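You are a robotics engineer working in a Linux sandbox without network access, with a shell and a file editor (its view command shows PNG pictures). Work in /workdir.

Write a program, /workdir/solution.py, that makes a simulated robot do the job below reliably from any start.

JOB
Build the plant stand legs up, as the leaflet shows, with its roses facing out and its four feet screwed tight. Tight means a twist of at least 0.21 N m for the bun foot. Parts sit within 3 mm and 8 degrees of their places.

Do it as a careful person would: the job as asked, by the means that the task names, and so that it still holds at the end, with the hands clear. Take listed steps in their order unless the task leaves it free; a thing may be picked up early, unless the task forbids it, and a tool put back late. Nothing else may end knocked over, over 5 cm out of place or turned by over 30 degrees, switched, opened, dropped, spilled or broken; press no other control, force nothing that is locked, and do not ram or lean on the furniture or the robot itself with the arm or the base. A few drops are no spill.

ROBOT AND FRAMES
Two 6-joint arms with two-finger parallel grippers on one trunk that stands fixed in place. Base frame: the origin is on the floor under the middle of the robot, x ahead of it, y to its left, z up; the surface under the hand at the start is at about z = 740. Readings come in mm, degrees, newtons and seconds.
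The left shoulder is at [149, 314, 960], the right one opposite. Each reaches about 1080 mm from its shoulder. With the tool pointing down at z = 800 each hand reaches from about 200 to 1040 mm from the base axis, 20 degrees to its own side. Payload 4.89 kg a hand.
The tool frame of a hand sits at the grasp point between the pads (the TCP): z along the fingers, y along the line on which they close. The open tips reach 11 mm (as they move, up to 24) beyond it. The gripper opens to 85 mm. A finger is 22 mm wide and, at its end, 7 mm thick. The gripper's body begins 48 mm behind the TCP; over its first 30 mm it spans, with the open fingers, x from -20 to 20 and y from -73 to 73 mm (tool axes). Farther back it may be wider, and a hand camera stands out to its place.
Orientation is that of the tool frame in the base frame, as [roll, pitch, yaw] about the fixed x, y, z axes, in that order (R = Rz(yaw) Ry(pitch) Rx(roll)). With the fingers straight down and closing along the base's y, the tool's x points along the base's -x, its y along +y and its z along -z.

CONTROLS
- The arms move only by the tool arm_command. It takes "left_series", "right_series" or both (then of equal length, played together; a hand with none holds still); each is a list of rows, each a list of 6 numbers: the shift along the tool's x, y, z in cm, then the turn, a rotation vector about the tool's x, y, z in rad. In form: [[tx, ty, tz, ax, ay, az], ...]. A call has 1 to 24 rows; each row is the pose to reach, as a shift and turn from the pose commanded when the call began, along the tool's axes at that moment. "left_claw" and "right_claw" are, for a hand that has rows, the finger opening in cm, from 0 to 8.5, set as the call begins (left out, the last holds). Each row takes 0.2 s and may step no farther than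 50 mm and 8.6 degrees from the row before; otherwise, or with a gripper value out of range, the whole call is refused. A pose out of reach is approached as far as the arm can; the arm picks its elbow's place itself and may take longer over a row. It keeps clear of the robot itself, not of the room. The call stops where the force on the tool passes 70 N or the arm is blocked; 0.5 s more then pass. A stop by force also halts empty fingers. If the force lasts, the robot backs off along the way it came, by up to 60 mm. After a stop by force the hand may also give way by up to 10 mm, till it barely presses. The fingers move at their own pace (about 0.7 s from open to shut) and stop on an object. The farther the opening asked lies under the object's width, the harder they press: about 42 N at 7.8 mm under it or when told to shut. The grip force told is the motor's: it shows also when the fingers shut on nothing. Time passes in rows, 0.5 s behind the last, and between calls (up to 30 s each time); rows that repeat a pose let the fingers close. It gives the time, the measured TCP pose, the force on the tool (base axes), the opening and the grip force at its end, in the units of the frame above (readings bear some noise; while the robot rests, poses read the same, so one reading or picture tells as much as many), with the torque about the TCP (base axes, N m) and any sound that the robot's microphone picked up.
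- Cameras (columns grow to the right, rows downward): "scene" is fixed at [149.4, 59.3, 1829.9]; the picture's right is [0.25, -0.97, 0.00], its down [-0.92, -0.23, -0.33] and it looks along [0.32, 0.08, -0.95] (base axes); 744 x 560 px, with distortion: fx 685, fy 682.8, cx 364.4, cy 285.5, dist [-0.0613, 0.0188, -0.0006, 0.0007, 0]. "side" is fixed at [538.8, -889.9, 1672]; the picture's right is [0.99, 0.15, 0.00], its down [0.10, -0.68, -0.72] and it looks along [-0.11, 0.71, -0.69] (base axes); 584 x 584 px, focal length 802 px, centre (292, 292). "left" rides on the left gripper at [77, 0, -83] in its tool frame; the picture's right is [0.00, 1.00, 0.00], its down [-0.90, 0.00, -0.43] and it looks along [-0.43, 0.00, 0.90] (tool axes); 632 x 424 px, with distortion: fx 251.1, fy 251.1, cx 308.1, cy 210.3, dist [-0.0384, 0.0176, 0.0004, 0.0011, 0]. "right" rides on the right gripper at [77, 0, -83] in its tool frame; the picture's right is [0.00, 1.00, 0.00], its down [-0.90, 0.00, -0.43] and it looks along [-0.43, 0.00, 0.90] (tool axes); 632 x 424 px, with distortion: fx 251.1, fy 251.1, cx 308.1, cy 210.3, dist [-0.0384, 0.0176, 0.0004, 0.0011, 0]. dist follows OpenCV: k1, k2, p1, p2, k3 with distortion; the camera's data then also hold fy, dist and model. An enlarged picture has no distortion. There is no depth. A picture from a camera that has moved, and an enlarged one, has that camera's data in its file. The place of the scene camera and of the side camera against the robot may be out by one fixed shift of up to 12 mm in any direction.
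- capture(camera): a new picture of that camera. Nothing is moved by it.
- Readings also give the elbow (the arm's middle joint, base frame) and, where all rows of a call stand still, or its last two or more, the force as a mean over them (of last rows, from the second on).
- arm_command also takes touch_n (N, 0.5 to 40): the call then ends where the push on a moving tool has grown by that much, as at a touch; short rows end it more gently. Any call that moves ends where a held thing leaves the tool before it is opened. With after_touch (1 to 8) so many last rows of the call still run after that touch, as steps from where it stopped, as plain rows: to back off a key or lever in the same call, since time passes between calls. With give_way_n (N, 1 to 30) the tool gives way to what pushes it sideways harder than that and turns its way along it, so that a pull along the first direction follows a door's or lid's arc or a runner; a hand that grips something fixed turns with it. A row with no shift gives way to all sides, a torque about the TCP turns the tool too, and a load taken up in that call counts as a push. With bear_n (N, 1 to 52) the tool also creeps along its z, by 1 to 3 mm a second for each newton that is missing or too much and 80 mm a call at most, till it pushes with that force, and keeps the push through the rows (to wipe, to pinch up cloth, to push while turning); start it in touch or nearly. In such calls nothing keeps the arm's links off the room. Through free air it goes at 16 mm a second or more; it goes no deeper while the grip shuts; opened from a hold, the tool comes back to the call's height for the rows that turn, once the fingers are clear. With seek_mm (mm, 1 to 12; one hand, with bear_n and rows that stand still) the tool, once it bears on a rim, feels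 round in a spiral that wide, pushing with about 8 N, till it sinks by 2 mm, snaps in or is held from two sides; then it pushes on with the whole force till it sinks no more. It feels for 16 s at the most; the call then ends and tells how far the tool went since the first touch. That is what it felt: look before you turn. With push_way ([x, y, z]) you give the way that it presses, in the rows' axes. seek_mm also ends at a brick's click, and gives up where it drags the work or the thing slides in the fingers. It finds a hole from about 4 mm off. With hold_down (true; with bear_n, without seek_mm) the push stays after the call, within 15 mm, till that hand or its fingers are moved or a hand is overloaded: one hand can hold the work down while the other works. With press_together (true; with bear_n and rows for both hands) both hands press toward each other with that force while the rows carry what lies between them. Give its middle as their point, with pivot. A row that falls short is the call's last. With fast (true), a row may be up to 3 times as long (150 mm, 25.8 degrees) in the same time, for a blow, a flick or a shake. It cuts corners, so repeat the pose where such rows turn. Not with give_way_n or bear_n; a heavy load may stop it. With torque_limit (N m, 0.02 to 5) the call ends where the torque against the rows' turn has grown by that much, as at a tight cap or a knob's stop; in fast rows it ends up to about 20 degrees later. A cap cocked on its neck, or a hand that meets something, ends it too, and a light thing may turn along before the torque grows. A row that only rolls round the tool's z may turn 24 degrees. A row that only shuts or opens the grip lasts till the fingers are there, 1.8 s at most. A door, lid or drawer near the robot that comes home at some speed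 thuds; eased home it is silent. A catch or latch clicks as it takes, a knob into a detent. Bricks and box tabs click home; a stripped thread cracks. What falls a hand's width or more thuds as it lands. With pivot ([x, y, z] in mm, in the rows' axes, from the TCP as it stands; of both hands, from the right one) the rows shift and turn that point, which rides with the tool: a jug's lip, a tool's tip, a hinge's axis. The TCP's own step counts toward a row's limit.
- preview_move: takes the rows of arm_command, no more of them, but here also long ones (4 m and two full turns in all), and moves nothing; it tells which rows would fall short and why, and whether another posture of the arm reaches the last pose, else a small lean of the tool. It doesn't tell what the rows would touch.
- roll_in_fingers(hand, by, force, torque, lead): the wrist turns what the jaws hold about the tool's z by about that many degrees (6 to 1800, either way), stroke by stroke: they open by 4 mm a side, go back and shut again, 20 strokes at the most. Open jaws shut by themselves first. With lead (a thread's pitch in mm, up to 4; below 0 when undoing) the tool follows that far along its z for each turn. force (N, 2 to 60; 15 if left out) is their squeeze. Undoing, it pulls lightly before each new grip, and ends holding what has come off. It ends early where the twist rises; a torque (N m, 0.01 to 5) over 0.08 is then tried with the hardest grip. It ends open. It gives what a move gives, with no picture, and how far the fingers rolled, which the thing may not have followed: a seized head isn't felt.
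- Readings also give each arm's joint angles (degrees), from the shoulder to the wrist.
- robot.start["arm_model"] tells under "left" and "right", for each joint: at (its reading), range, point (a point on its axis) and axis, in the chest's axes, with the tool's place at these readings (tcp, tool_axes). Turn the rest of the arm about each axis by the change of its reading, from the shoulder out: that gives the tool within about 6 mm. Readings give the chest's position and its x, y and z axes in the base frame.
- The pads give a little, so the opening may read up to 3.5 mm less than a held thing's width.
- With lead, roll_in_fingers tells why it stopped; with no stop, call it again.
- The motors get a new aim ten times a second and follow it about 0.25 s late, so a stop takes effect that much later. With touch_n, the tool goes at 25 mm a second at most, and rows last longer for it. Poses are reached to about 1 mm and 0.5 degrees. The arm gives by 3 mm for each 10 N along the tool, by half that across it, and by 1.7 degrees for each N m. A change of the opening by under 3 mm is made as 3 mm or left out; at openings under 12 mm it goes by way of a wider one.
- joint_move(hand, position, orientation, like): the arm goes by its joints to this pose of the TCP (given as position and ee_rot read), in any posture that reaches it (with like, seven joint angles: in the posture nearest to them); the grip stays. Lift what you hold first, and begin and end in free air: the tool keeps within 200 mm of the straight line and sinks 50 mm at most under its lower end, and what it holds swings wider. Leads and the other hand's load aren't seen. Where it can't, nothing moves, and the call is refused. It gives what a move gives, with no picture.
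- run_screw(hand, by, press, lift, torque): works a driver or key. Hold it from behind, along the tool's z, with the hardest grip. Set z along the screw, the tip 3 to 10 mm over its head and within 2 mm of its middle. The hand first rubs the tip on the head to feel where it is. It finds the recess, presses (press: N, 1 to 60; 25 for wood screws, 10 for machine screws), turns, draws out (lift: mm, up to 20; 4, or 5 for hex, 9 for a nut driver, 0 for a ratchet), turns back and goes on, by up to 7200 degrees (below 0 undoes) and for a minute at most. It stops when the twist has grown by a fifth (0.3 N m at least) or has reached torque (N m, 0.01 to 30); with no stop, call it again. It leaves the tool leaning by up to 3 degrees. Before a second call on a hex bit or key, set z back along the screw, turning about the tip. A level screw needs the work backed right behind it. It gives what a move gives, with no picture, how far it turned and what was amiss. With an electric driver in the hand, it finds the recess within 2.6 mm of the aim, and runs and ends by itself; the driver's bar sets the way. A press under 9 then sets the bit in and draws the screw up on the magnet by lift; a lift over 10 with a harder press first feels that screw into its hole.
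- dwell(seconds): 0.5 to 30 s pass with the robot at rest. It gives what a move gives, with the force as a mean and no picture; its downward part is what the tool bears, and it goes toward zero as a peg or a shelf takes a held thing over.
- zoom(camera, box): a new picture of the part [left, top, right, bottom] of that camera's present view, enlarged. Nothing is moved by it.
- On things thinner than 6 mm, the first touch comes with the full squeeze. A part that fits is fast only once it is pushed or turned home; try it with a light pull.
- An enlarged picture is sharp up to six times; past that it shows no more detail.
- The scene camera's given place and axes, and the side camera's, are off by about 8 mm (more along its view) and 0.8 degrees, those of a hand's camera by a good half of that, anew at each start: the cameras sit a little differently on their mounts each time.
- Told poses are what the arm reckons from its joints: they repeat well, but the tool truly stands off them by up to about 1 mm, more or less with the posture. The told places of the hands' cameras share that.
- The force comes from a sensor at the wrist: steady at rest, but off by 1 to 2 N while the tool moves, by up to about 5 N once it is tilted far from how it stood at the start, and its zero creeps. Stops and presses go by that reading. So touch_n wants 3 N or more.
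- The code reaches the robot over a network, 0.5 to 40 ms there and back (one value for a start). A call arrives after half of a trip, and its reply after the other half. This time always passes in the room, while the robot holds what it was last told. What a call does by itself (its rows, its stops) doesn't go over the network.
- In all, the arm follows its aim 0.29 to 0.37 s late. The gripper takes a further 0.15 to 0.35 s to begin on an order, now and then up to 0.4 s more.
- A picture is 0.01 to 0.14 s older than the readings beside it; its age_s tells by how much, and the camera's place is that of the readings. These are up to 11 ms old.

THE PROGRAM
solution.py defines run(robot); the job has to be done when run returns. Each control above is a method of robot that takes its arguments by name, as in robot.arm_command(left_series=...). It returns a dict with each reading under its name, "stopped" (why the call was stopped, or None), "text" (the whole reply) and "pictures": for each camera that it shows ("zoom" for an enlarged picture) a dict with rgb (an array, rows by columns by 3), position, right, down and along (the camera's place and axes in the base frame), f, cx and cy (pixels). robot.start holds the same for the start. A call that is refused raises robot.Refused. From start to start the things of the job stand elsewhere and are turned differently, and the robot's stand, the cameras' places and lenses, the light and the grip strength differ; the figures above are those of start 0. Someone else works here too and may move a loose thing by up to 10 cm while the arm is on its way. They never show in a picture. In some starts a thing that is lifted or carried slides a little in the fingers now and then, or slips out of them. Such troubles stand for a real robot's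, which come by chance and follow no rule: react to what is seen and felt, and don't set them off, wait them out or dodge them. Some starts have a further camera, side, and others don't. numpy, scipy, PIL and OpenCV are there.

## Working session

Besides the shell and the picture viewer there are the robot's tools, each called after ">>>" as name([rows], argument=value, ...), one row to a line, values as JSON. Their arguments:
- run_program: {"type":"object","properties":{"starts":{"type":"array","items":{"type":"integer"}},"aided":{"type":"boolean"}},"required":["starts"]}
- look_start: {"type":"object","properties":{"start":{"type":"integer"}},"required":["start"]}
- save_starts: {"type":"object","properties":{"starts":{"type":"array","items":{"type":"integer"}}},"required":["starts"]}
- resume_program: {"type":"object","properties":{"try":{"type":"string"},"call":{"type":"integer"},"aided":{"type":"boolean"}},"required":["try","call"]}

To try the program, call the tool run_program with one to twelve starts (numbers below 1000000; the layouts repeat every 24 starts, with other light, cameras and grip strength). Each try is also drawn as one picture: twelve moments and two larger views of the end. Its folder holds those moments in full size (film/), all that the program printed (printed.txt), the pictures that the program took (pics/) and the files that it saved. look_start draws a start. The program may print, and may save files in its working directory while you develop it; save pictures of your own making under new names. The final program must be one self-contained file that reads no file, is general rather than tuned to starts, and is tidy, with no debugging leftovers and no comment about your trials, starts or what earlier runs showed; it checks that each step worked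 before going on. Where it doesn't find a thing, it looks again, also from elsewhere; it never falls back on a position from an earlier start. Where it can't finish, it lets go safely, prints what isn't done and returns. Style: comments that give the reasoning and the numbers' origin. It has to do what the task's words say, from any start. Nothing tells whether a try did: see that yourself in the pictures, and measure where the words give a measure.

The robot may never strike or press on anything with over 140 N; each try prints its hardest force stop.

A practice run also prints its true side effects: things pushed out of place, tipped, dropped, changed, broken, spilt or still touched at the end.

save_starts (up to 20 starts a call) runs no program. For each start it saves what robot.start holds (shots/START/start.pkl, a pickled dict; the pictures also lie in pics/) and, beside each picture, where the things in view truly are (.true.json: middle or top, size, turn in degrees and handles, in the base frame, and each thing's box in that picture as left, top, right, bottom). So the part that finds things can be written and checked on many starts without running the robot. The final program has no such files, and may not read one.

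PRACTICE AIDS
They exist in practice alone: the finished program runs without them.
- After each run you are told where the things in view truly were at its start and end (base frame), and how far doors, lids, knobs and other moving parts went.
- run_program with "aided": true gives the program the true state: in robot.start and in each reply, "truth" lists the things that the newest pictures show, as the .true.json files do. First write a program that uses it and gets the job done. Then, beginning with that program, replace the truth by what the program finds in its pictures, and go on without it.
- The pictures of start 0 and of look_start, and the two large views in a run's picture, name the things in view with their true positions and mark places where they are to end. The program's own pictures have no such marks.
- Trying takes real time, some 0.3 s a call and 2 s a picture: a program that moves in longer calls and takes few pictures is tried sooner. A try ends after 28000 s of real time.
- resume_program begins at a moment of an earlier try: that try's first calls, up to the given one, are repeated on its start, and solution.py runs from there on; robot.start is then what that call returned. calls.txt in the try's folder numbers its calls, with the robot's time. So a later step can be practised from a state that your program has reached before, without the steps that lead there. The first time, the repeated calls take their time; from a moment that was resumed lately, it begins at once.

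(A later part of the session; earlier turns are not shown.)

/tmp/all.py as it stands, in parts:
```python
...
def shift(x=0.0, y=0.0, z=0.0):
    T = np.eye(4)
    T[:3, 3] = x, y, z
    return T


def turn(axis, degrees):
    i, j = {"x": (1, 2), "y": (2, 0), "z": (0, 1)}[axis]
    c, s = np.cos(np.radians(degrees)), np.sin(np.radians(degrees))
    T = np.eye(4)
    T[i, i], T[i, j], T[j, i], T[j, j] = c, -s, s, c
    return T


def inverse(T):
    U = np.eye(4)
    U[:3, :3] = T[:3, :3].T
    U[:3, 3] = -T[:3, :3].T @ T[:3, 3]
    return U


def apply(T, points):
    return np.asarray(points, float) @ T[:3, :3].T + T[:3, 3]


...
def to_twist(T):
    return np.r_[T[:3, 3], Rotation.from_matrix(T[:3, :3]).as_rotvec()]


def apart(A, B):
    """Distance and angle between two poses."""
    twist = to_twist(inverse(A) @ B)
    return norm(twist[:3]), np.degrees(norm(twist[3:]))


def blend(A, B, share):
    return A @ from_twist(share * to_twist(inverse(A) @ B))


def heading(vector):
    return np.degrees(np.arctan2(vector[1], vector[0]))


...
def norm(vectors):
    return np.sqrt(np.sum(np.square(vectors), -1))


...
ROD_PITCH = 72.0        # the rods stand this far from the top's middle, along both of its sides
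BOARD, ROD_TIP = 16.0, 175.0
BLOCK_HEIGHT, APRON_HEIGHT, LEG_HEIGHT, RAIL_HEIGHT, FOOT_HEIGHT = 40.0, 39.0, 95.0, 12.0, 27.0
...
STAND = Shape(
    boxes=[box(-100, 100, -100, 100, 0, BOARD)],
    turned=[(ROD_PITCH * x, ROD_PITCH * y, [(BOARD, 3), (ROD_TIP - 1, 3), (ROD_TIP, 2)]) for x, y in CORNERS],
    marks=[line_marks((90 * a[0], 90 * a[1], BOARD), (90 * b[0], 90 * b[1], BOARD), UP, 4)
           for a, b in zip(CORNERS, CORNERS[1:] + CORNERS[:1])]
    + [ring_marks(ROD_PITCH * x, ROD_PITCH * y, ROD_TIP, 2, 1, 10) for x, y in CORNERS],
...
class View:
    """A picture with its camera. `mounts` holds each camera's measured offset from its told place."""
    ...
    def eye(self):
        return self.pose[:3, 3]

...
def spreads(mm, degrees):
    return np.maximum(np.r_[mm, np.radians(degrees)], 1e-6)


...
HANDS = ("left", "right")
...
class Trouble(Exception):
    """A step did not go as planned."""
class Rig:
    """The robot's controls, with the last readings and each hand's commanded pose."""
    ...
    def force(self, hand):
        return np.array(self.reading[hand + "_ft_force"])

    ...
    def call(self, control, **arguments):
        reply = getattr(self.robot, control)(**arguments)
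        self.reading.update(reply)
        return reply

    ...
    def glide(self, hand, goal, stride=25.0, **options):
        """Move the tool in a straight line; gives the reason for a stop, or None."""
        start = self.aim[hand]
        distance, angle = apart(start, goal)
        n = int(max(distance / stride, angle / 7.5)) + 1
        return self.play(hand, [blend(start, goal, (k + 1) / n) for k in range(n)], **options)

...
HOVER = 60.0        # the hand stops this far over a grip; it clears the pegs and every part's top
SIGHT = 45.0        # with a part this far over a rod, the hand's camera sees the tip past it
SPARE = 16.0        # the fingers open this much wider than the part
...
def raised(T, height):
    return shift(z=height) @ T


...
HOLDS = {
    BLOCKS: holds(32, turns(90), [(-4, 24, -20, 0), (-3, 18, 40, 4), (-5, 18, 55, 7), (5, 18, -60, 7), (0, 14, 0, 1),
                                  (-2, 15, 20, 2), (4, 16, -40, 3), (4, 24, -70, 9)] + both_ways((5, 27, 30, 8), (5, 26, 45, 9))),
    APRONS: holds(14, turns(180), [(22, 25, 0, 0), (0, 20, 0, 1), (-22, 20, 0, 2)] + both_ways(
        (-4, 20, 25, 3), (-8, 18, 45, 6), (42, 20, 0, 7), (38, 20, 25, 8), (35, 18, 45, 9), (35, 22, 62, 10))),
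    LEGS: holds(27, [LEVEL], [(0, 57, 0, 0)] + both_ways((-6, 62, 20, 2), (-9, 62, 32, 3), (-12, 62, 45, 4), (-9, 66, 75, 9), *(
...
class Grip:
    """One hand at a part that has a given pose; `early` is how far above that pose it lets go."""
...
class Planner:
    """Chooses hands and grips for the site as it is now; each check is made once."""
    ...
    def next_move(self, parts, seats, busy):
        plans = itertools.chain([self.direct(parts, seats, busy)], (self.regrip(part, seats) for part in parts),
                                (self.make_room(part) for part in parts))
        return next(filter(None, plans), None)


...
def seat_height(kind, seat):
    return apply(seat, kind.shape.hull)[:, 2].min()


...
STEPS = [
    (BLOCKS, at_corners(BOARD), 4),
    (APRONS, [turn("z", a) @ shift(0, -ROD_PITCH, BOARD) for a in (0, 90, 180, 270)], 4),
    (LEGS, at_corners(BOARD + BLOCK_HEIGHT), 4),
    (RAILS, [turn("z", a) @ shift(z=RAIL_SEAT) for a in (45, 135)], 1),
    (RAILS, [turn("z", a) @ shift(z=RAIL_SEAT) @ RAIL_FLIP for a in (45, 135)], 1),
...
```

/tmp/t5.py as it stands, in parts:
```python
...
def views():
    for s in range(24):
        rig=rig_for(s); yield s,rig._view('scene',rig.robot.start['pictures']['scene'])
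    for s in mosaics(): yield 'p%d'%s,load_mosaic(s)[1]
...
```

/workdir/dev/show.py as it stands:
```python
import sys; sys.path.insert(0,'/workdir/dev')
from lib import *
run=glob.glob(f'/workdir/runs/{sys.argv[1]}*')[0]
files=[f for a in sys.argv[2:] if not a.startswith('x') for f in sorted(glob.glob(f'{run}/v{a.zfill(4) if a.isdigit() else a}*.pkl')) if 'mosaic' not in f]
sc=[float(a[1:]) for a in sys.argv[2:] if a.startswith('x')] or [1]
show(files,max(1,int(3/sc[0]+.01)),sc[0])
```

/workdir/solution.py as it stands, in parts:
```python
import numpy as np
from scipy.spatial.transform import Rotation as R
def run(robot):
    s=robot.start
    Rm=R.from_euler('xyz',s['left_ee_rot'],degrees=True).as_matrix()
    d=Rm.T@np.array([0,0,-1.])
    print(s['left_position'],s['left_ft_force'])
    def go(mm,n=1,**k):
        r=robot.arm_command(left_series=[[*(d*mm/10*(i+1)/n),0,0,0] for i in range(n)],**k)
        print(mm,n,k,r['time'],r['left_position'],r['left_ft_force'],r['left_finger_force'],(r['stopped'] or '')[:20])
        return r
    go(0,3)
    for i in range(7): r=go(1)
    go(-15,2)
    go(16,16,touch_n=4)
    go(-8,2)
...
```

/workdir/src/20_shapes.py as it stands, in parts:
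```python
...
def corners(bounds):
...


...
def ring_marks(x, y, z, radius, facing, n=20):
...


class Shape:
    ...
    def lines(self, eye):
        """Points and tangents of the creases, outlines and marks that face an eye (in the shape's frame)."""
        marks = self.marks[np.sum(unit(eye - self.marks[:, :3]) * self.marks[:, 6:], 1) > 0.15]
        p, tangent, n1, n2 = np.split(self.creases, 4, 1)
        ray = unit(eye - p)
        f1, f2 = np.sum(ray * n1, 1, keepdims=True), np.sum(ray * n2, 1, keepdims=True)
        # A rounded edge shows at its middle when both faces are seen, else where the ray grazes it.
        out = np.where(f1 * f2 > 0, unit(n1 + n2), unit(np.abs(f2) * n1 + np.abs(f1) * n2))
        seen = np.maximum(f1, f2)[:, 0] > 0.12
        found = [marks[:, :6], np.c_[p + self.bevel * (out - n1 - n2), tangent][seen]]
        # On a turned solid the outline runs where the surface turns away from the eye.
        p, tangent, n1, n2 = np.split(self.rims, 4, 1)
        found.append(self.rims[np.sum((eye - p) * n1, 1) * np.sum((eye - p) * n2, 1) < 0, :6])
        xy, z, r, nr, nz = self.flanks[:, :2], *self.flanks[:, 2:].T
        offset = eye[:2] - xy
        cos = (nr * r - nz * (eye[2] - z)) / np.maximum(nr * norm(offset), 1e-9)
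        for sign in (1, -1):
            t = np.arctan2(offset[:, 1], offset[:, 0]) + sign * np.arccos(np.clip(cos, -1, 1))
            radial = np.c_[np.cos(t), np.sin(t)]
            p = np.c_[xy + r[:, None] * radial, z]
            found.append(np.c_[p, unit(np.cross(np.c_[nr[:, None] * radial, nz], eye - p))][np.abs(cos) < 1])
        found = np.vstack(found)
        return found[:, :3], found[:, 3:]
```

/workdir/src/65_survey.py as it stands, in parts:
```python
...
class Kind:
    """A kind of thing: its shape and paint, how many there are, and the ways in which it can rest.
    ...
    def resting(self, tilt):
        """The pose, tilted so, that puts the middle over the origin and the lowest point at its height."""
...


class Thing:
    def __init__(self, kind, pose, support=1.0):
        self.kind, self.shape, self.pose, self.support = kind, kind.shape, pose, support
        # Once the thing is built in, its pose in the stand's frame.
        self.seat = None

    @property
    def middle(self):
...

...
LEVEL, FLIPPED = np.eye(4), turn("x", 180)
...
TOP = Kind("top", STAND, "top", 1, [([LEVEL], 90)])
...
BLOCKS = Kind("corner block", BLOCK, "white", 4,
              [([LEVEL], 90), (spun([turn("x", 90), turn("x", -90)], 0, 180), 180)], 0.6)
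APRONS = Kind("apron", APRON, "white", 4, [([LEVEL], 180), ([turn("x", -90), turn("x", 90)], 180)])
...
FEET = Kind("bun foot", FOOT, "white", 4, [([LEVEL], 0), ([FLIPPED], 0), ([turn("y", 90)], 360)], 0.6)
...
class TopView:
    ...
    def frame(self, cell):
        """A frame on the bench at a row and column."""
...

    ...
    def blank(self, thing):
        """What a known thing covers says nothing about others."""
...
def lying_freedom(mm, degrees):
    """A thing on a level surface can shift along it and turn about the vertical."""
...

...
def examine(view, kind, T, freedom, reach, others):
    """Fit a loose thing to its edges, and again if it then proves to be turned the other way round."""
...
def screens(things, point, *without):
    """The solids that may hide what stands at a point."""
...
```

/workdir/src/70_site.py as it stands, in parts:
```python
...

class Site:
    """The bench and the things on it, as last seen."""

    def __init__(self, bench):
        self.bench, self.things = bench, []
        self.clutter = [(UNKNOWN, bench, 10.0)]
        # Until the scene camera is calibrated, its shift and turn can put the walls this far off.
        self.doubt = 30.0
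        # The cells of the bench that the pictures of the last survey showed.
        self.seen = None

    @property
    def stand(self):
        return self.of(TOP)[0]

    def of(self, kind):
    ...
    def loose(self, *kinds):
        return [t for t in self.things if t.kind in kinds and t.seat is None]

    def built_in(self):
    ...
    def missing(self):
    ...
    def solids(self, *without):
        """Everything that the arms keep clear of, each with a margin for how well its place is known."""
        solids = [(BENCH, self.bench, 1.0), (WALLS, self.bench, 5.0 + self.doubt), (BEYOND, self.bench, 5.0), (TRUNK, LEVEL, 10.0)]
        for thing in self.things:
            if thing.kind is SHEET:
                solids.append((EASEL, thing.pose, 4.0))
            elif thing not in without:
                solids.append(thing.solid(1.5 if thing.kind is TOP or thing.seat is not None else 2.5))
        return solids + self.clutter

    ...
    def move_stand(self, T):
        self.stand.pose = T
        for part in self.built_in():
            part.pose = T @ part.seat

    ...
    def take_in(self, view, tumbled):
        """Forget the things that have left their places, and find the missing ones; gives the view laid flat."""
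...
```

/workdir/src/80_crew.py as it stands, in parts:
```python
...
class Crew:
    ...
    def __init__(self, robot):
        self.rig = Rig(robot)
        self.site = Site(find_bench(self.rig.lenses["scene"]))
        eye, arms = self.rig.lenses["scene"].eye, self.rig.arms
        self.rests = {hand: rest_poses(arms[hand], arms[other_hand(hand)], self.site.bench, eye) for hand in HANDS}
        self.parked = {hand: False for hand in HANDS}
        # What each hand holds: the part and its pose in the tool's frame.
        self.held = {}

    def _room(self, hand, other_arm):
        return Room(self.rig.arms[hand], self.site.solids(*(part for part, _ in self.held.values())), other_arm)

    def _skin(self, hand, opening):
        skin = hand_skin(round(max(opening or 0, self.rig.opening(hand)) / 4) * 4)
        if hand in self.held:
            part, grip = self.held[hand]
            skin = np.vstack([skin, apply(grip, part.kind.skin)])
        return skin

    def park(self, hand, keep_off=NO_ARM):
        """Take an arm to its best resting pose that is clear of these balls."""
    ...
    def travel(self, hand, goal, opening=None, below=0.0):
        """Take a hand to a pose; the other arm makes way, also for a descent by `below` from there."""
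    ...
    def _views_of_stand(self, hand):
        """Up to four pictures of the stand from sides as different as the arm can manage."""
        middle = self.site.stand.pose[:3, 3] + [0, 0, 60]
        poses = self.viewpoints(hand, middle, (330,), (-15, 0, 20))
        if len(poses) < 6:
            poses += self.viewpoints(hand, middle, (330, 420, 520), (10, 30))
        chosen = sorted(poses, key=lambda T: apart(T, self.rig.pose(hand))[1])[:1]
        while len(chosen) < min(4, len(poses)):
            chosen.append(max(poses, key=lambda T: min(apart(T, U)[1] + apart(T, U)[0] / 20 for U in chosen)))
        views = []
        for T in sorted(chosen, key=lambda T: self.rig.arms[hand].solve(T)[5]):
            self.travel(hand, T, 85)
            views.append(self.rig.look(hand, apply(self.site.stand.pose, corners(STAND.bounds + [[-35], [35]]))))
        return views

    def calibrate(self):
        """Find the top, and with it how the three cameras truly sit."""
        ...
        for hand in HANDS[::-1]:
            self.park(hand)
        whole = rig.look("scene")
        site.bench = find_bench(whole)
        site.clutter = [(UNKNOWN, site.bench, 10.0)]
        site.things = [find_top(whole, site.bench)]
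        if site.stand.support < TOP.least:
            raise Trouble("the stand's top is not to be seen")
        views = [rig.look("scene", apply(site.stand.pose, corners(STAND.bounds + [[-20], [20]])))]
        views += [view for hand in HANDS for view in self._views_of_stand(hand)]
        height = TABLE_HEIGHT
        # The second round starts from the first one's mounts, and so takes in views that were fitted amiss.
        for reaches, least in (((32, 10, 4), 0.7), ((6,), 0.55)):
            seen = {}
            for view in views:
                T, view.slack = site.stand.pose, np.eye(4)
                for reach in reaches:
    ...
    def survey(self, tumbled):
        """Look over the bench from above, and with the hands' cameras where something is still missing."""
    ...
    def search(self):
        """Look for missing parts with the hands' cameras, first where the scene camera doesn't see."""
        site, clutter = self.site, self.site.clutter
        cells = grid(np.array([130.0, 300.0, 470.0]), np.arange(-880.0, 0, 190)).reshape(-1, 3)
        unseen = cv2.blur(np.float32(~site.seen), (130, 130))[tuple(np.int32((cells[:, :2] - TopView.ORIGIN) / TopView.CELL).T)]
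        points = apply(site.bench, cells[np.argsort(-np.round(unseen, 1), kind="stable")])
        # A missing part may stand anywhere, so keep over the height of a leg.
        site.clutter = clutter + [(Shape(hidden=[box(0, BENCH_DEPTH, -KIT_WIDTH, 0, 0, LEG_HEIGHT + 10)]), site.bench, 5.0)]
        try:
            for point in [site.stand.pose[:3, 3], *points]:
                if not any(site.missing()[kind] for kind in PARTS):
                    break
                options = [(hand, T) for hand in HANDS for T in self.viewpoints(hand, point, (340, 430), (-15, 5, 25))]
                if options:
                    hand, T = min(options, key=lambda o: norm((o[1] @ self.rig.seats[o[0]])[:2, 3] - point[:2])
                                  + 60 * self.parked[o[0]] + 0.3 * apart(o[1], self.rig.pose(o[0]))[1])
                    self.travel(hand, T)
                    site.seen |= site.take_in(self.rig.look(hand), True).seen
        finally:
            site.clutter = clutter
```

View /workdir/runs/014_start5/pics/172_zoom.png

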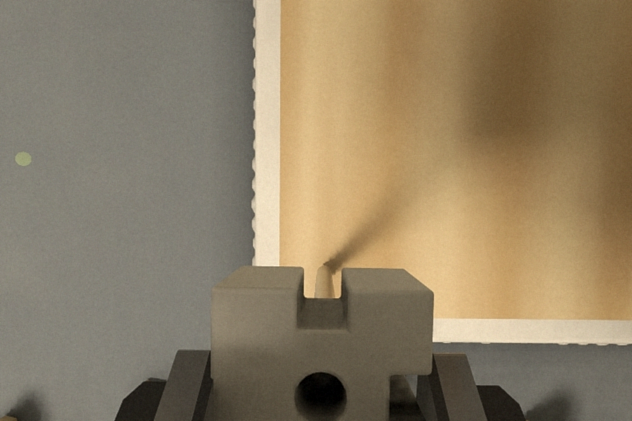

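```bash
cd /workdir; python3 - <<'EOF'
import re
def sub(f,a,b,n=1):
    s=open(f).read(); assert a in s,(f,a); open(f,'w').write(s.replace(a,b) if n==0 else s.replace(a,b,n))
sub('src/20_shapes.py','[:, 0] > 0.12','[:, 0] > 0.05')
sub('src/65_survey.py','''        # Once the thing is built in, its pose in the stand's frame.
        self.seat = None
''','''        # Once the thing is built in: where it belongs and where it was seen, in the stand's frame.
        self.seat = self.place = None
''')
sub('src/70_site.py','''        self.seen = None

''','''        self.seen = None
        # The Load that each hand carries.
        self.loads = {}

''')
sub('src/70_site.py','''        return [t for t in self.things if t.kind in kinds and t.seat is None]
''','''        return [t for t in self.things if t.kind in kinds and t.seat is None and t not in self.carried()]

    def carried(self):
        return [load.part for load in self.loads.values()]
''')
sub('src/70_site.py','elif thing not in without:','elif thing not in without and thing not in self.carried():')
sub('src/70_site.py','part.pose = T @ part.seat','part.pose = T @ part.place')
sub('src/70_site.py','''class Site:''','''class Load:
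    """A part in a hand: its pose in the tool's frame, the hold it was taken with, and the pose it rested in."""

    def __init__(self, part, hold, seated):
        self.part, self.hold, self.seated, self.origin = part, hold, seated, part.pose

    def tool_for(self, pose):
        return pose @ inverse(self.seated)


class Site:''')
sub('src/80_crew.py','''        # What each hand holds: the part and its pose in the tool's frame.
        self.held = {}
''','')
sub('src/80_crew.py','self.site.solids(*(part for part, _ in self.held.values()))','self.site.solids()')
sub('src/80_crew.py','''        if hand in self.held:
            part, grip = self.held[hand]
            skin = np.vstack([skin, apply(grip, part.kind.skin)])
        return skin
''','''        load = self.site.loads.get(hand)
        return np.vstack([skin, apply(load.seated, load.part.kind.skin)]) if load else skin

    def look(self, camera, shape=None, T=None, border=8.0):
        """A new picture: the whole view, or enlarged round a shape at pose T."""
        for hand, load in self.site.loads.items():
            load.part.pose = self.rig.pose(hand) @ load.seated
        return self.rig.look(camera, None if shape is None else apply(T, corners(shape.bounds + [[-border], [border]])))
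''')
sub('src/80_crew.py','self.rig.look(hand, apply(self.site.stand.pose, corners(STAND.bounds + [[-35], [35]])))','self.look(hand, STAND, self.site.stand.pose, 35)')
sub('src/80_crew.py','rig.look("scene", apply(site.stand.pose, corners(STAND.bounds + [[-20], [20]])))','self.look("scene", STAND, site.stand.pose, 20)')
sub('src/80_crew.py','site.take_in(self.rig.look(hand), True)','site.take_in(self.look(hand), True)')
sub('src/70_site.py','''        for thing in self.things:
            top.blank(thing)
''','''        for thing in self.things:
            if thing not in self.carried():
                top.blank(thing)
''')
EOF
cat > src/85_work.py <<'EOF'


# ---------------------------------------------------------------- picking up and putting down

class Handler(Crew):
    """Grips parts, keeps track of how they sit in the fingers, and lets them go."""

    def move(self, hand, goal, stride=25.0, **options):
        stopped = self.rig.glide(hand, goal, stride, **options)
        if stopped:
            raise Trouble(f"the {hand} hand stopped: {stopped}")

    def line_up(self, hand, goal, within=0.25):
        """Bring the tool to a pose from above more exactly than one move does; gives the aim's offset."""
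        offset = np.eye(4)
        for attempt in range(4):
            if attempt:
                # The joints stick by up to a millimetre, so a small correction needs a fresh run-up.
                self.move(hand, raised(goal, 7) @ offset)
            self.move(hand, goal @ offset, 12.0)
            miss = inverse(self.rig.pose(hand)) @ goal
            distance, angle = apart(LEVEL, miss)
            if distance + angle < within + 0.1:
                break
            offset = offset @ blend(LEVEL, miss, 0.8)
        return offset

    def pick(self, part, grip):
        """Look at a part from close by, grip it and lift it; gives False if the grip has to be planned anew."""
        rig, site, hand, hold = self.rig, self.site, grip.hand, grip.hold
        self.travel(hand, raised(grip.tool, HOVER), hold.width + SPARE, HOVER)
        view = self.look(hand)
        seen = examine(view, part.kind, part.pose, spreads([3, 3, 0.3], [0.2, 0.2, 3]), 6, site.screens(part))
        if seen.support < part.kind.least:
            site.things.remove(part)
            raise Trouble(f"the {part.kind.name} is no longer where it was")
        before, part.pose = part.pose, seen.pose
        if norm(apply(before, part.shape.middle) - part.middle) > 5 or apart(before, part.pose)[1] > 8:
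            return False
        tool = part.pose @ inverse(before) @ grip.tool
        self.move(hand, raised(tool, HOVER))
        self.move(hand, tool, 5.0, touch_n=7)
        # The fingers draw the part into their middle and square with their pads.
        miss = inverse(rig.pose(hand)) @ tool
        opening = rig.grip(hand, 0)
        if abs(opening + 1 - hold.width) > 5:
            rig.grip(hand, hold.width + SPARE)
            raise Trouble(f"the fingers shut to {opening:.0f} mm on the {part.kind.name}")
        site.loads[hand] = Load(part, hold, shift(miss[0, 3], 0, miss[2, 3]) @ inverse(hold.tool))
        self.move(hand, raised(tool, 24), 8.0)
        self.move(hand, raised(tool, HOVER), 18.0)
        return True

    def sight_held(self, hand):
        """Measure how the part sits in the fingers; between the pads it can only slide and turn."""
        load = self.site.loads[hand]
        part = load.part
        view = self.look(hand, part.shape, self.rig.pose(hand) @ load.seated)
        others, pads = self.site.screens(part), view.tool @ shift(z=12)

        def refit(T, mm, degrees, reach):
            return fit([view], part.shape, T, spreads([mm, 0.6, mm], [0.4, degrees, 0.4]), reach, others, pads)

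        T, support = refit(part.pose, 1.5, 2.0, 2.5)
        if support < 0.9:
            slid = refit(refit(part.pose, 6.0, 10.0, 12.0)[0], 1.5, 2.0, 2.5)
            if slid[1] > support + 0.03:
                T, support = slid
        if support < part.kind.least:
            raise Trouble(f"the {part.kind.name} is not to be seen between the fingers")
        part.pose = refit(T, 1.5, 2.0, 1.0)[0]
        load.seated = inverse(view.tool) @ part.pose

    def let_go(self, hand):
        load = self.site.loads.pop(hand)
        load.part.pose = self.rig.pose(hand) @ load.seated
        self.rig.grip(hand, load.hold.width + SPARE)

    def set_down(self, part, grip):
        """Put the held part on the bench."""
        hand, load = grip.hand, self.site.loads[grip.hand]
        self.travel(hand, load.tool_for(raised(grip.pose, HOVER)), below=HOVER)
        self.sight_held(hand)
        tool = load.tool_for(grip.pose)
        self.move(hand, raised(tool, HOVER))
        if not self.rig.glide(hand, raised(tool, 6), 5.0, touch_n=7):
            self.rig.glide(hand, raised(tool, -2), 1.0, touch_n=4)
        self.let_go(hand)
        part.pose = grip.pose
        self.move(hand, raised(self.rig.aim[hand], HOVER), 18.0)
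EOF
cat > src/90_build.py <<'EOF'


# ---------------------------------------------------------------- putting the stand together

class Builder(Handler):
    """Takes the parts from the bench to their seats."""

    def sight_stand(self, hand):
        site = self.site
        view = self.look(hand)
        T, support = fit([view], STAND, site.stand.pose, lying_freedom(2, 0.7), 4, site.screens(site.stand))
        if support < TOP.least:
            raise Trouble("the stand is no longer where it was")
        site.move_stand(T)

    def sight_built(self, hand, part, doubt=(1.0, 0.3, 4.0)):
        """Measure where a part sits on the stand; `doubt` is sideways, upward and in its turn. Gives the support."""
        site = self.site
        view = self.look(hand, part.shape, part.pose)
        freedom = spreads([doubt[0], doubt[0], doubt[1]], [0.2, 0.2, doubt[2]])
        T, support = fit([view], part.shape, part.pose, freedom, 2.5 * max(doubt[:2]), site.screens(part))
        if support > part.kind.least:
            part.pose, part.place = T, inverse(site.stand.pose) @ T
        return support

    def slots_for(self, seat):
        """The two blocks that take an apron at this seat, and the middle of each one's slot in its own frame."""
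        ends = apply(seat, [[-ROD_PITCH, 0, 0], [ROD_PITCH, 0, 0]])
        blocks = [min(self.site.of(BLOCKS), key=lambda b: norm(b.seat[:3, 3] - end)) for end in ends]
        return zip(blocks, ([14, 0, 0], [0, 14, 0]))

    def target(self, kind, seat):
        """The pose that a part takes at a seat; an apron follows the slots as they stand."""
        T = self.site.stand.pose @ seat
        if kind is APRONS:
            a, b = (apply(block.pose, slot) for block, slot in self.slots_for(seat))
            T = shift(*(a + b)[:2] / 2, T[2, 3]) @ turn("z", heading(b - a))
        return T

    def take_aim(self, hand, kind, seat, hover):
        """Measure the held part and the stand from the same place, so that the camera's errors cancel."""
        load = self.site.loads[hand]
        if kind is APRONS:
            # From right over its seat the apron hides the far block.
            hover = shift(*45 * (self.site.stand.pose @ seat)[:3, 1]) @ hover
        self.travel(hand, load.tool_for(hover), below=ROD_TIP + SIGHT - seat_height(kind, seat))
        self.sight_held(hand)
        self.sight_stand(hand)
        if kind is APRONS:
            for block, _ in self.slots_for(seat):
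                self.sight_built(hand, block)

    def put_on(self, part, grip, seat):
        """Thread the held part onto its rods, or into its slots, and let it down to its seat."""
        rig, site, hand, kind = self.rig, self.site, grip.hand, part.kind
        load, spin = site.loads[hand], inverse(site.stand.pose @ seat) @ grip.pose
        high = ROD_TIP + SIGHT - seat_height(kind, seat)
        mouth = BLOCK_HEIGHT if kind is APRONS else high - SIGHT
        for attempt in range(4):
            self.take_aim(hand, kind, seat, raised(site.stand.pose @ seat @ spin, high))
            pose = self.target(kind, seat) @ spin
            tool = load.tool_for(pose)
            self.move(hand, raised(tool, high))
            offset = self.line_up(hand, raised(tool, mouth + 5))
            stopped = rig.glide(hand, raised(tool, mouth - 8) @ offset, 1.5, touch_n=5)
            left = rig.pose(hand)[2, 3] - tool[2, 3]
            print("   mouth", attempt, bool(stopped), round(left - mouth, 1), rig.force(hand), (inverse(tool) @ rig.pose(hand))[:2, 3])
            if stopped and left > mouth - 4 and attempt:
                reply = rig.call("arm_command", **{hand + "_series": [[0] * 6] * 2}, bear_n=12, seek_mm=3,
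                                 push_way=(-rig.pose(hand)[2, :3]).tolist())
                rig.aim[hand] = rig.pose(hand)
                left = rig.pose(hand)[2, 3] - tool[2, 3]
                print("   seek", round(left - mouth, 1), reply["text"][-90:])
            if left < mouth - 4:
                break
            self.move(hand, raised(rig.aim[hand], high - mouth))
        else:
            raise Trouble(f"the {kind.name} doesn't go on")
        if kind is not FEET:
            self.lower(hand, pose, grip.early)
        else:
            rig.glide(hand, raised(rig.aim[hand], -left), 1.5, touch_n=5)
            for _ in range(6):
                reply = rig.call("roll_in_fingers", hand=hand, by=1800, force=20, torque=0.3, lead=1.0)
                print(reply["text"][:600])
                rig.aim[hand] = rig.pose(hand)
                if reply["stopped"]:
                    break
        self.let_go(hand)
        part.seat = part.place = seat
        site.move_stand(site.stand.pose)
        self.move(hand, raised(rig.aim[hand], high - grip.early - 30), 18.0)
        self.sight_stand(hand)
        self.sight_built(hand, part, (1.0, 4.0, 4.0))

    def lower(self, hand, pose, early):
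        """Let a part that has been started slide down till it is seated, or `early` short of that."""
        rig, load = self.rig, self.site.loads[hand]

        def left():
            return (rig.pose(hand) @ load.seated)[2, 3] - pose[2, 3] - early

        for nudge in ring_marks(0, 0, 3, 1.0, 1, 7)[[0, 3, 6, 2, 5, 1, 4, 0], :3]:
            start = rig.aim[hand]
            stopped = left() > 6 and rig.glide(hand, raised(rig.aim[hand], 4 - left()), 5.0, touch_n=14)
            stopped = stopped or rig.glide(hand, raised(rig.aim[hand], -left() - 2 * (early == 0)), 1.5, touch_n=6)
            print("   down", bool(stopped), round(left(), 1), rig.force(hand))
            if left() > 1.5:
                self.sight_held(hand)
            if left() < 1.5:
                return
            # A tip or an edge has caught inside; ease off and come down a little to one side.
            self.move(hand, shift(*nudge) @ rig.aim[hand])
        raise Trouble(f"the {load.part.kind.name} sticks above its seat")

    def recover(self):
        """Lift the hands clear, look over the bench anew, and put down what is still held."""
        rig, site = self.rig, self.site
        for hand in HANDS:
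            if hand in site.loads and rig.grip(hand, 0) < site.loads[hand].hold.width - 7:
                site.things.remove(site.loads.pop(hand).part)
            if not self.parked[hand]:
                lowest = apply(rig.pose(hand), self._skin(hand, None))[:, 2].min()
                near = norm(rig.pose(hand)[:2, 3] - site.stand.pose[:2, 3]) < 170
                rise = site.bench[2, 3] + (ROD_TIP + 25 if near else HOVER) - lowest
                if rise > 0:
                    rig.glide(hand, raised(rig.pose(hand), rise), 12.0)
        self.survey(True)
        for hand, load in list(site.loads.items()):
            part = load.part
            plan = Planner(rig, site).set_down(part, [Grip(hand, load.hold, part.pose, 0.0)], [part.kind.resting(load.origin)], lambda pose: 0.0)
            if not plan:
                raise Trouble(f"there is no room to put the {part.kind.name} down")
            self.set_down(part, plan[2])

    def advance(self, kind, seats):
        """Make one move toward filling one of these seats."""
        site = self.site
        if not site.loose(kind):
            raise Trouble(f"a {kind.name} is not to be found")
        busy = next((hand for hand in HANDS if not self.parked[hand]), None)
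        plan = Planner(self.rig, site).next_move(site.loose(kind), seats, busy)
        if not plan:
            raise Trouble(f"no hand can get at a {kind.name}")
        part, pick, put, seat = plan
        if self.pick(part, pick):
            if seat is None:
                self.set_down(part, put)
            else:
                self.put_on(part, put, seat)

    def next_step(self):
        """The first of the leaflet's steps that isn't finished: its kind of part and its free seats."""
        for kind, seats, count in STEPS:
            taken = [part.seat for part in self.site.built_in() if part.kind is kind]
            if sum(any(T is seat for seat in seats) for T in taken) < count:
                # The second rail goes across the first.
                return kind, [seat for seat in seats if not any(T[:3, 0] @ seat[:3, 0] > 0.9 for T in taken)]
        return None

    def build(self):
        troubles, upset = 0, False
        while step := self.next_step():
            try:
                if upset:
                    self.recover()
                upset = False
                self.advance(*step)
            except Trouble as trouble:
                print(trouble)
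                troubles, upset = troubles + 1, True
                if troubles > 2:
                    raise
        for hand in HANDS:
            self.park(hand)


def run(robot):
    try:
        builder = Builder(robot)
        builder.calibrate()
        builder.survey(False)
        builder.build()
    except Trouble as trouble:
        print("Not done:", trouble)
EOF
cat > dev/state.py <<'EOF'
import pickle as _pickle, io as _io
def _names():
    m={}
    for n,v in list(globals().items()):
        if not n.startswith('_') and (isinstance(v,(Kind,Shape)) or isinstance(v,type) and v.__module__==Kind.__module__): m[id(v)]=n
    for k,hs in HOLDS.items():
        for i,h in enumerate(hs): m[id(h)]='HOLDS[%s][%d]'%(m[id(k)],i)
    for i,st in enumerate(STEPS):
        for j,s in enumerate(st[1]): m[id(s)]='STEPS[%d][1][%d]'%(i,j)
    return m
def _save(obj,name,robot=None):
    m=_names()
    class P(_pickle.Pickler):
        def persistent_id(s,o):
            if o is robot and o is not None: return 'ROBOT'
            if isinstance(o,np.ndarray) and o.ndim==3 and o.nbytes>300000: return 'np.zeros(%r,np.%s)'%(o.shape,o.dtype)
            return m.get(id(o))
    P(open(name,'wb')).dump(obj)
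def _load(data,robot=None):
    class U(_pickle.Unpickler):
        def persistent_load(s,p): return robot if p=='ROBOT' else eval(p,globals())
    return U(_io.BytesIO(data)).load()
EOF
cat > dev/trace.py <<'EOF'
import time as _time, traceback as _tb
np.set_printoptions(suppress=True,precision=1,linewidth=200)
_t0=_time.time(); _N=[0]
_LOG=open('log.txt','w')
def print(*a,**k): import builtins; builtins.print(*a,file=_LOG,flush=True)
def _log(*a): print('%4.0f c%d'%(_time.time()-_t0,_N[0]),*a,flush=True)
_call=Rig.call
def _c(self,control,**k):
    _N[0]+=1; r=_call(self,control,**k)
    if r.get('stopped') and 'as much as was asked' not in r['stopped']: _log('STOP',r['stopped'][:200])
    for l in r['text'].split('\n'):
        if 'sound' in l or 'heard' in l: _log('SOUND',l[:150])
    return r
Rig.call=_c
_quiet=[0]
_vi=View.__init__
def _v(self,camera,picture,mounts): _vi(self,camera,picture,mounts); self.raw=picture
View.__init__=_v
_look=Rig.look
def _l(self,*a,**k):
    _N[0]+=1; v=_look(self,*a,**k); v.n=_N[0]; return v
Rig.look=_l
_z=Rig.mosaic
def _zz(self,*a,**k):
    z=Rig._zoom
    def cnt(s,*a): _N[0]+=1; return z(s,*a)
    Rig._zoom=cnt
    try: v=_z(self,*a,**k)
    finally: Rig._zoom=z
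    v.n=_N[0]; _keep(v,'mosaic'); return v
Rig.mosaic=_zz
def _keep(v,tag,**k):
    raw={a:b for a,b in v.raw.items() if a!='rgb'}; raw['open']=np.packbits(v.open)
    _pickle.dump(dict(jpg=cv2.imencode('.jpg',v.raw['rgb'],[cv2.IMWRITE_JPEG_QUALITY,97,cv2.IMWRITE_JPEG_SAMPLING_FACTOR,cv2.IMWRITE_JPEG_SAMPLING_FACTOR_444])[1],raw=raw,camera=v.camera,mounts=dict(v.mounts),tool=getattr(v,'tool',None),**k),open('v%04d_%s.pkl'%(getattr(v,'n',0),tag),'wb'))
def _dump(b,*then): _save((b,_N[0],then),'state%04d.pkl'%_N[0],b.rig.robot)
def _wrap(cls,name,before=None,after=None):
    f=getattr(cls,name)
    def g(self,*a,**k):
        x=before(self,*a,**k) if before else None
        r=f(self,*a,**k)
        if after: after(self,x,r,*a,**k)
        return r
    setattr(cls,name,g)
_ti=Trouble.__init__
Trouble.__init__=lambda s,*a:(_ti(s,*a),_log('TROUBLE',*a))[0]
def _tw(T): t=to_twist(T); return np.r_[t[:3],np.degrees(t[3:])]
def _lean(h): return round(np.degrees(np.arctan2(-h.tool[2,0],-h.tool[2,2])))
_wrap(Crew,'calibrate',before=lambda s:_quiet.__setitem__(0,1),after=lambda s,x,r:_quiet.__setitem__(0,0) or _log('calibrated',*[_tw(m) for c,m in s.rig.mounts.items()],'stand',s.site.stand.pose[:3,3],round(heading(s.site.stand.pose[:3,0]),2)))
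_wrap(Crew,'survey',after=lambda s,x,r,*a:_log('survey missing',{k.name:n for k,n in s.site.missing().items() if n},'clutter',len(s.site.clutter)))
_wrap(Builder,'advance',before=lambda s,*a:_dump(s))
_wrap(Builder,'recover',before=lambda s,*a:_dump(s,'recover'))
_wrap(Builder,'put_on',before=lambda s,*a:_dump(s,'put_on',*a))
_wrap(Builder,'pick',before=lambda s,p,g:_log('PICK',p.kind.name,p.middle.round(),g.hand,'lean',_lean(g.hold),'cost %.1f'%g.cost))
_wrap(Builder,'set_down',before=lambda s,p,g:_log('set down at',g.pose[:3,3].round()))
_fit=fit
def _name(shape): return next((n for n,v in globals().items() if v is shape),'?')
def fit(views,shape,T,*a,**k):
    r=_fit(views,shape,T,*a,**k)
    if views[0].camera!='scene':
        name=_name(shape); F=shift(*apply(T,shape.middle))
        if not _quiet[0] and a[1]>1.01: _log('   fit',name,'%.2f'%r[1],_tw(inverse(F)@r[0]@inverse(T)@F))
        _keep(views[0],name,T0=T,T=r[0],args=a[:2],others=[(_name(o[0]),o[1],o[2]) for o in (a[2] if len(a)>2 else k.get('others',()))],frame=a[3] if len(a)>3 else k.get('frame'))
    return r
_run=run
def run(robot):
    try:
        if _RESUME:
            import base64,zlib
            b,_N[0],then=_load(zlib.decompress(base64.b64decode(_RESUME)),robot)
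            if _HOOK: exec(_HOOK,globals(),dict(b=b,then=then)) 
            else:
                if then: getattr(b,then[0])(*then[1:])
                b.build()
        else: _run(robot)
    except Exception: print(_tb.format_exc()[-1500:])
    _log('end cpu %.0f'%_time.process_time())
EOF
cat > dev/build.py <<'EOF'
"""build.py            tidy file
build.py t          with trace
build.py t RUN N [hook.py]   resume from state N of that run"""
import sys,glob,os,base64,zlib
files=sorted(glob.glob('/workdir/src/*.py'))
s=''.join(open(f).read() for f in files)
a=sys.argv[1:]
if a:
    st=hook=''
    if len(a)>2:
        f=glob.glob(f'/workdir/runs/{a[1]}*/state{int(a[2]):04d}.pkl')[0]; print(f)
        st=base64.b64encode(zlib.compress(open(f,'rb').read())).decode()
    if len(a)>3: hook=open(a[3]).read()
    s+='\n\n'+open('/workdir/dev/state.py').read()+open('/workdir/dev/trace.py').read()+f'_RESUME={st!r}\n_HOOK={hook!r}\n'
open('/workdir/solution.py','w').write(s); compile(s,'solution.py','exec'); print(len(s.splitlines()),'lines')
EOF
sed -i 's/exec(_HOOK,globals(),dict(b=b,then=then)) /globals().update(b=b,then=then); exec(_HOOK,globals())/' dev/trace.py
cat >> dev/lib.py <<'EOF'
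exec(open('/workdir/dev/state.py').read())
def state(run,n=None):
    fs=sorted(glob.glob(f'/workdir/runs/{run}*/state*.pkl')); f=fs[0] if n is None else fs[-1] if n<0 else [f for f in fs if int(f[-8:-4])<=n][-1]
    return _load(open(f,'rb').read())[0]
EOF
python3 dev/build.py t; df -h /workdir | tail -1
```

```text
2182 lines
/dev/vda        252G  2.1G   80G   3% /
```

>>> run_program(starts=[5])

```text
start 5: the program ran to its end; ended at 520 s after 378 calls; force stops 0; side effects: none; picture: runs/016_start5/film.png
truly, at the start (base frame, mm): stand top middle [702.0, 240.0, 828.0], turned -88.0 degrees; corner block middle [503.0, 253.0, 760.0], turned -82.0 degrees; rose apron middle [491.0, 37.0, 760.0], turned 80.0 degrees; turned leg middle [705.0, 380.0, 787.0], turned -171.0 degrees; corner block middle [624.0, 451.0, 760.0], turned 17.0 degrees; rose apron middle [640.0, 60.0, 766.0], turned -100.0 degrees; turned leg middle [517.0, 475.0, 787.0], turned -51.0 degrees; corner block middle [562.0, 390.0, 760.0], turned 32.0 degrees; rose apron middle [708.0, 48.0, 766.0], turned -100.0 degrees; turned leg middle [714.0, 475.0, 796.0], turned 165.0 degrees; corner block middle [505.0, 323.0, 760.0], turned -73.0 degrees; rose apron middle [777.0, 35.0, 766.0], turned -100.0 degrees; turned leg middle [881.0, 521.0, 787.0], turned -90.0 degrees; cross rail middle [727.0, -68.0, 746.0], turned 4.0 degrees; cross rail middle [729.0, -152.0, 746.0], turned -9.0 degrees; bun foot middle [744.0, 595.0, 753.0], turned 155.0 degrees
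truly, at the end (base frame, mm): stand top middle [702.0, 237.0, 828.0], turned -88.0 degrees; corner block middle [626.0, 307.0, 776.0], turned -90.0 degrees; rose apron middle [699.0, 310.0, 795.0], turned -179.0 degrees; turned leg middle [772.0, 312.0, 856.0], turned -160.0 degrees; corner block middle [633.0, 161.0, 776.0], turned 3.0 degrees; rose apron middle [704.0, 163.0, 776.0], turned 2.0 degrees; turned leg middle [517.0, 475.0, 787.0], turned -51.0 degrees; corner block middle [777.0, 167.0, 776.0], turned 94.0 degrees; rose apron middle [627.0, 234.0, 799.0], turned -88.0 degrees; turned leg middle [714.0, 475.0, 796.0], turned 165.0 degrees; corner block middle [772.0, 311.0, 776.0], turned -179.0 degrees; rose apron middle [775.0, 239.0, 776.0], turned 92.0 degrees; turned leg middle [881.0, 521.0, 787.0], turned -90.0 degrees; cross rail middle [727.0, -68.0, 746.0], turned 4.0 degrees; cross rail middle [729.0, -152.0, 746.0], turned -9.0 degrees; bun foot middle [744.0, 595.0, 753.0], turned 155.0 degrees
```

```bash
cd /workdir; cat runs/016_start5/log.txt | cut -c1-200
```

```text
  45 c22 calibrated [ 0.1  4.4  0.9 -0.1 -0.3 -0.5] [ 3.3 -8.1 -7.5 -0.3  0.   0.1] [-0.8  4.   5.8 -0.4 -0.1  0.8] stand [700.5 239.4 741. ] 2.1
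  61 c33 survey missing {} clutter 5
  63 c33 PICK corner block [502. 253. 761.] left lean -20 cost 0.6
  67 c35    fit BLOCK 0.98 [-0.5 -0.   0.   0.  -0.1 -0.1]
  78 c43    fit BLOCK 0.97 [ 0.   0.3  0.8 -0.   0.1 -0. ]
  78 c44    fit STAND 0.89 [-0.1 -0.4  0.  -0.   0.   0.1]
   mouth 0 False -8.6 [-0.7 -0.2 -0.4] [51.2  0.1]
   down True 135.9 [ 0.  -0.5 -0.1]
  88 c55    fit BLOCK 0.95 [-0.3 -0.1 -0.3  0.   0.2 -0.1]
   down True 0.5 [-0.8 -0.1  0.4]
  98 c63    fit STAND 0.85 [ 0.7 -0.4  0.1 -0.   0.  -0.1]
  99 c64    fit BLOCK 1.00 [ 0.6 -0.5 -1.   0.  -0.  -0.1]
 100 c64 PICK corner block [504. 323. 761.] left lean -20 cost 1.0
 104 c67    fit BLOCK 0.99 [-0.4 -0.5  0.1  0.   0.  -0.2]
 122 c76    fit BLOCK 0.94 [-0.9  0.   0.1  0.1 -0.4 -0.4]
 123 c77    fit STAND 0.90 [ 0.1  0.8  0.1 -0.  -0.  -0.1]
   mouth 0 False -8.6 [-0.7  0.2 -0.5] [52.3 -0.7]
   down True 135.9 [ 0.1 -1.3  0.4]
 134 c88    fit BLOCK 0.93 [-0.4 -0.2 -0.9 -0.   0.   0. ]
   down True 135.2 [-0.2 -0.5  0.5]
 137 c91    fit BLOCK 0.95 [-0.1 -0.1 -0.2 -0.   0.3 -0.1]
   down False 0.1 [-1.4 -0.4  3.5]
 149 c99    fit STAND 0.85 [ 0.3  0.3  0.1 -0.   0.  -0.2]
 149 c100    fit BLOCK 1.00 [-0.8 -0.3 -1.   0.  -0.   0.1]
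 150 c100 PICK corner block [561. 390. 761.] left lean -20 cost 0.7
 153 c102    fit BLOCK 0.97 [-0.7 -0.   0.1  0.  -0.   0.2]
 167 c110    fit BLOCK 0.95 [-1.   0.7  0.5  0.3 -0.  -0.1]
 168 c111    fit STAND 0.89 [ 0.5  0.3 -0.   0.  -0.   0. ]
   mouth 0 False -8.2 [ 0.   0.2 -0.9] [52.7  0.6]
   down False 0.3 [-0.3  0.   3.6]
 195 c127    fit STAND 0.76 [-0.9  0.3 -0.   0.  -0.  -0.1]
 196 c128    fit BLOCK 1.00 [-0.3  0.6 -1.2  0.  -0.   0.4]
 196 c128 PICK corner block [624. 450. 761.] left lean -20 cost 1.0
 202 c131    fit BLOCK 0.94 [-0.6 -0.1  0.1 -0.  -0.  -0.1]
 211 c139    fit BLOCK 0.91 [-0.8 -0.1  0.1 -0.5 -0.1 -0.1]
 212 c140    fit STAND 0.80 [ 0.2 -1.  -0.  -0.   0.   0.2]
   mouth 0 True 0.5 [ 0.  -0.8  1.4] [55.  -0.1]
 223 c152    fit BLOCK 0.90 [-0.7 -1.  -0.4 -0.2 -0.1 -0.1]
 223 c152    fit BLOCK 0.91 [-0.7 -1.  -0.4 -0.2 -0.1 -0.1]
 223 c152    fit BLOCK 0.91 [-0.  0.  0. -0. -0. -0.]
 224 c153    fit STAND 0.83 [-0.3  0.   0.  -0.  -0.  -0. ]
   mouth 1 True 0.4 [-0.1 -0.7  1.8] [54.6  0.6]
   seek -79.3 sition: [0.0, -0.1, 960.0]
chest axes: [[1.0, 0.0, 0.0], [0.0, 1.0, 0.0], [0.0, 0.0, 1.0]]
   down True 0.3 [ 0.3 -0.1  1.5]
 260 c169    fit STAND 0.83 [ 0.3 -0.4 -0.  -0.  -0.   0.1]
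 260 c170    fit BLOCK 0.99 [-0.5 -0.3 -1.2 -0.  -0.  -0. ]
 261 c170 PICK apron [489.  37. 761.] left lean 0 cost 0.4
 264 c172    fit APRON 0.64 [ 0.9 -0.5  0.  -0.   0.  -0.2]
 278 c181    fit APRON 0.62 [ 0.8  0.1 -0.2 -0.1 -0.7  0. ]
 278 c181    fit APRON 0.67 [ 0.1 -0.3 -8.8  0.   3.4 -0.2]
 278 c181    fit APRON 0.67 [-0.  -0.  -0.2  0.1 -0.1  0. ]
 279 c182    fit STAND 0.76 [-0.4  0.3  0.   0.  -0.  -0.1]
 280 c183    fit BLOCK 0.91 [ 0.4 -0.1 -0.  -0.  -0.   0.5]
 280 c184    fit BLOCK 1.00 [-0.3 -0.2  0.1  0.  -0.  -0. ]
   mouth 0 False -7.0 [0.6 0.8 2.8] [-2.7  0.2]
   down False 1.5 [-1.2  0.2  7.1]
 298 c199    fit STAND 0.74 [-0.2  0.3  0.1  0.   0.  -0. ]
 299 c200    fit APRON 0.91 [ 1.9 -3.9 21.5  0.  -0.  -2. ]
 299 c200 PICK apron [637.  59. 767.] left lean 0 cost 0.4
 303 c202    fit APRON 0.64 [ 0.8  0.5  0.  -0.   0.  -0.3]
 313 c211    fit APRON 0.88 [-1.  -0.5 -1.3  0.4  1.5  0.1]
 313 c211    fit APRON 0.77 [-3.3 -0.6  6.5  0.2  0.6  0.3]
 313 c211    fit APRON 0.78 [-0.3  0.1  0.9  0.1 -0.1  0.1]
 314 c212    fit STAND 0.76 [ 0.3  0.   0.  -0.  -0.  -0.1]
 315 c213    fit BLOCK 0.99 [ 0.3 -0.6  0.   0.  -0.   0.1]
 315 c214    fit BLOCK 0.95 [ 0.3 -0.   0.   0.1 -0.  -0.2]
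   mouth 0 False -8.1 [0.  0.1 0.3] [-1.1 -0.1]
   down False 0.0 [ 0.   0.3 -0.2]
 330 c229    fit STAND 0.73 [-0.1 -0.1 -0.  -0.  -0.   0.1]
 331 c230    fit APRON 0.91 [ -0.6  -0.1 -10.5  -0.    0.    0.1]
 332 c230 PICK apron [706.  47. 767.] left lean 0 cost 0.4
 334 c232    fit APRON 0.59 [ 0.5  0.8  0.  -0.   0.  -0.2]
 342 c240    fit APRON 0.79 [-0.6 -1.3 -1.4 -0.7 -0.   0.1]
 342 c240    fit APRON 0.79 [-1.4 -0.7  0.3 -0.8 -0.  -0.5]
 342 c240    fit APRON 0.81 [ 0.  -0.5 -1.4  0.   0.  -0.1]
 343 c241    fit STAND 0.76 [ 0.   0.2  0.  -0.  -0.  -0. ]
 344 c242    fit BLOCK 0.97 [-1.3 -0.3 -0.   0.   0.  -7. ]
 344 c243    fit BLOCK 0.93 [-0.8 -0.8  0.1  0.1  0.  -0.5]
   mouth 0 True -4.9 [ 0.   0.  -0.3] [0.2 0.3]
   down False -0.3 [0.5 3.5 5.2]
 362 c258    fit STAND 0.71 [-0.5 -3.   0.1  0.   0.   0.8]
 362 c259    fit APRON 0.82 [-1.4 -1.5 13.5 -0.  -0.  -0.3]
 363 c259 PICK apron [775.  34. 767.] left lean 0 cost 0.4
 365 c261    fit APRON 0.45 [ 0.4  0.7  0.  -0.   0.   0.5]
 365 c261 TROUBLE the apron is no longer where it was
the apron is no longer where it was
 377 c272 survey missing {} clutter 4
 377 c272 PICK apron [775.  34. 767.] left lean 0 cost 0.4
 382 c275    fit APRON 0.69 [ 0.7  0.9  0.  -0.   0.  -0.1]
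 394 c284    fit APRON 0.65 [-0.7 -1.3 -0.9 -1.  -0.  -0.2]
 394 c284    fit APRON 0.84 [-1.2 -0.3 -6.2 -0.6  0.3 -0.3]
 394 c284    fit APRON 0.86 [-0.1 -0.  -0.2 -0.1  0.4  0. ]
 395 c285    fit STAND 0.68 [-0.2  0.1 -0.   0.   0.  -0. ]
 395 c286    fit BLOCK 1.00 [ 0.3 -0.9  0.1  0.  -0.   1.1]
 396 c287    fit BLOCK 0.99 [1.3 0.1 0.  0.  0.1 0.4]
   mouth 0 False -7.6 [ 0.4  0.4 -0.1] [-0.9 -0.4]
   down False 0.0 [ 0.1 -0.2  0. ]
 411 c302    fit STAND 0.57 [-0.  -0.   0.   0.  -0.  -0.3]
 412 c303    fit APRON 0.93 [ -0.8  -0.  -12.1  -0.   -0.   -0.1]
 413 c303 PICK leg [704. 378. 789.] left lean 0 cost 0.0
 418 c305    fit LEG 0.64 [-1.1  1.   0.   0.  -0.  -0. ]
 430 c313    fit LEG 0.60 [-2.  -0.1  0.   0.2  3.  -0. ]
 430 c313    fit LEG 0.51 [-2.5 -0.2 -4.5  0.5 -0.1  0. ]
 430 c313    fit LEG 0.54 [ 0.4 -0.1  0.4  0.3 -1.8  0. ]
 430 c314    fit STAND 0.64 [-0.1  0.4  0.  -0.   0.   0.4]
 433 c316 TROUBLE the left hand stopped: fell short
the left hand stopped: fell short
 450 c329 survey missing {} clutter 4
 450 c329 set down at [ 545. -215.  741.]
 461 c332    fit LEG 0.56 [-0.2 -0.4 -1.   0.3  0.1  0. ]
 461 c332    fit LEG 0.59 [ 2.2 -3.5 -6.1  2.7  2.4 -0. ]
 461 c332    fit LEG 0.62 [ 0.1 -0.4 -0.4  0.4  0.  -0. ]
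 470 c338 PICK leg [ 545. -215.  789.] left lean 0 cost 0.0
 471 c340    fit LEG 0.50 [-0.2 -4.5  0.1  0.   0.   0. ]
 484 c349    fit LEG 0.52 [ 1.3 -0.2 -0.1  0.6 -2.7  0. ]
 484 c349    fit LEG 0.58 [ 2.2 -0.1  1.   0.8 -5.   0.1]
 484 c349    fit LEG 0.58 [ 0.1 -0.  -0.   0.2 -0.   0. ]
 485 c350    fit STAND 0.63 [-0.5  0.6  0.  -0.   0.   0.1]
   mouth 0 True 1.4 [0.1 0.2 0.8] [10.5 -2. ]
 495 c362    fit LEG 0.66 [-3.1 -0.   0.2 -0.1  3.8 -0.1]
 495 c362    fit LEG 0.76 [-3.7  0.3  0.4  0.2  4.5 -0.1]
 495 c362    fit LEG 0.77 [-0.  0.  0.  0. -0. -0.]
 496 c363    fit STAND 0.69 [ 0.3 -0.1 -0.  -0.  -0.  -0.1]
   mouth 1 False -8.3 [-0.7  0.4  0. ] [ 1.2 -3.7]
   down False -0.8 [-1.2  0.8 18.8]
 521 c378 TROUBLE the left hand stopped: fell short
the left hand stopped: fell short
Not done: the left hand stopped: fell short
 521 c378 end cpu 33
```

```bash
cd /workdir; python3 dev/show.py 016 172 181 200 211 240 242 261 305 313 x1
```

```text
(no output)
```

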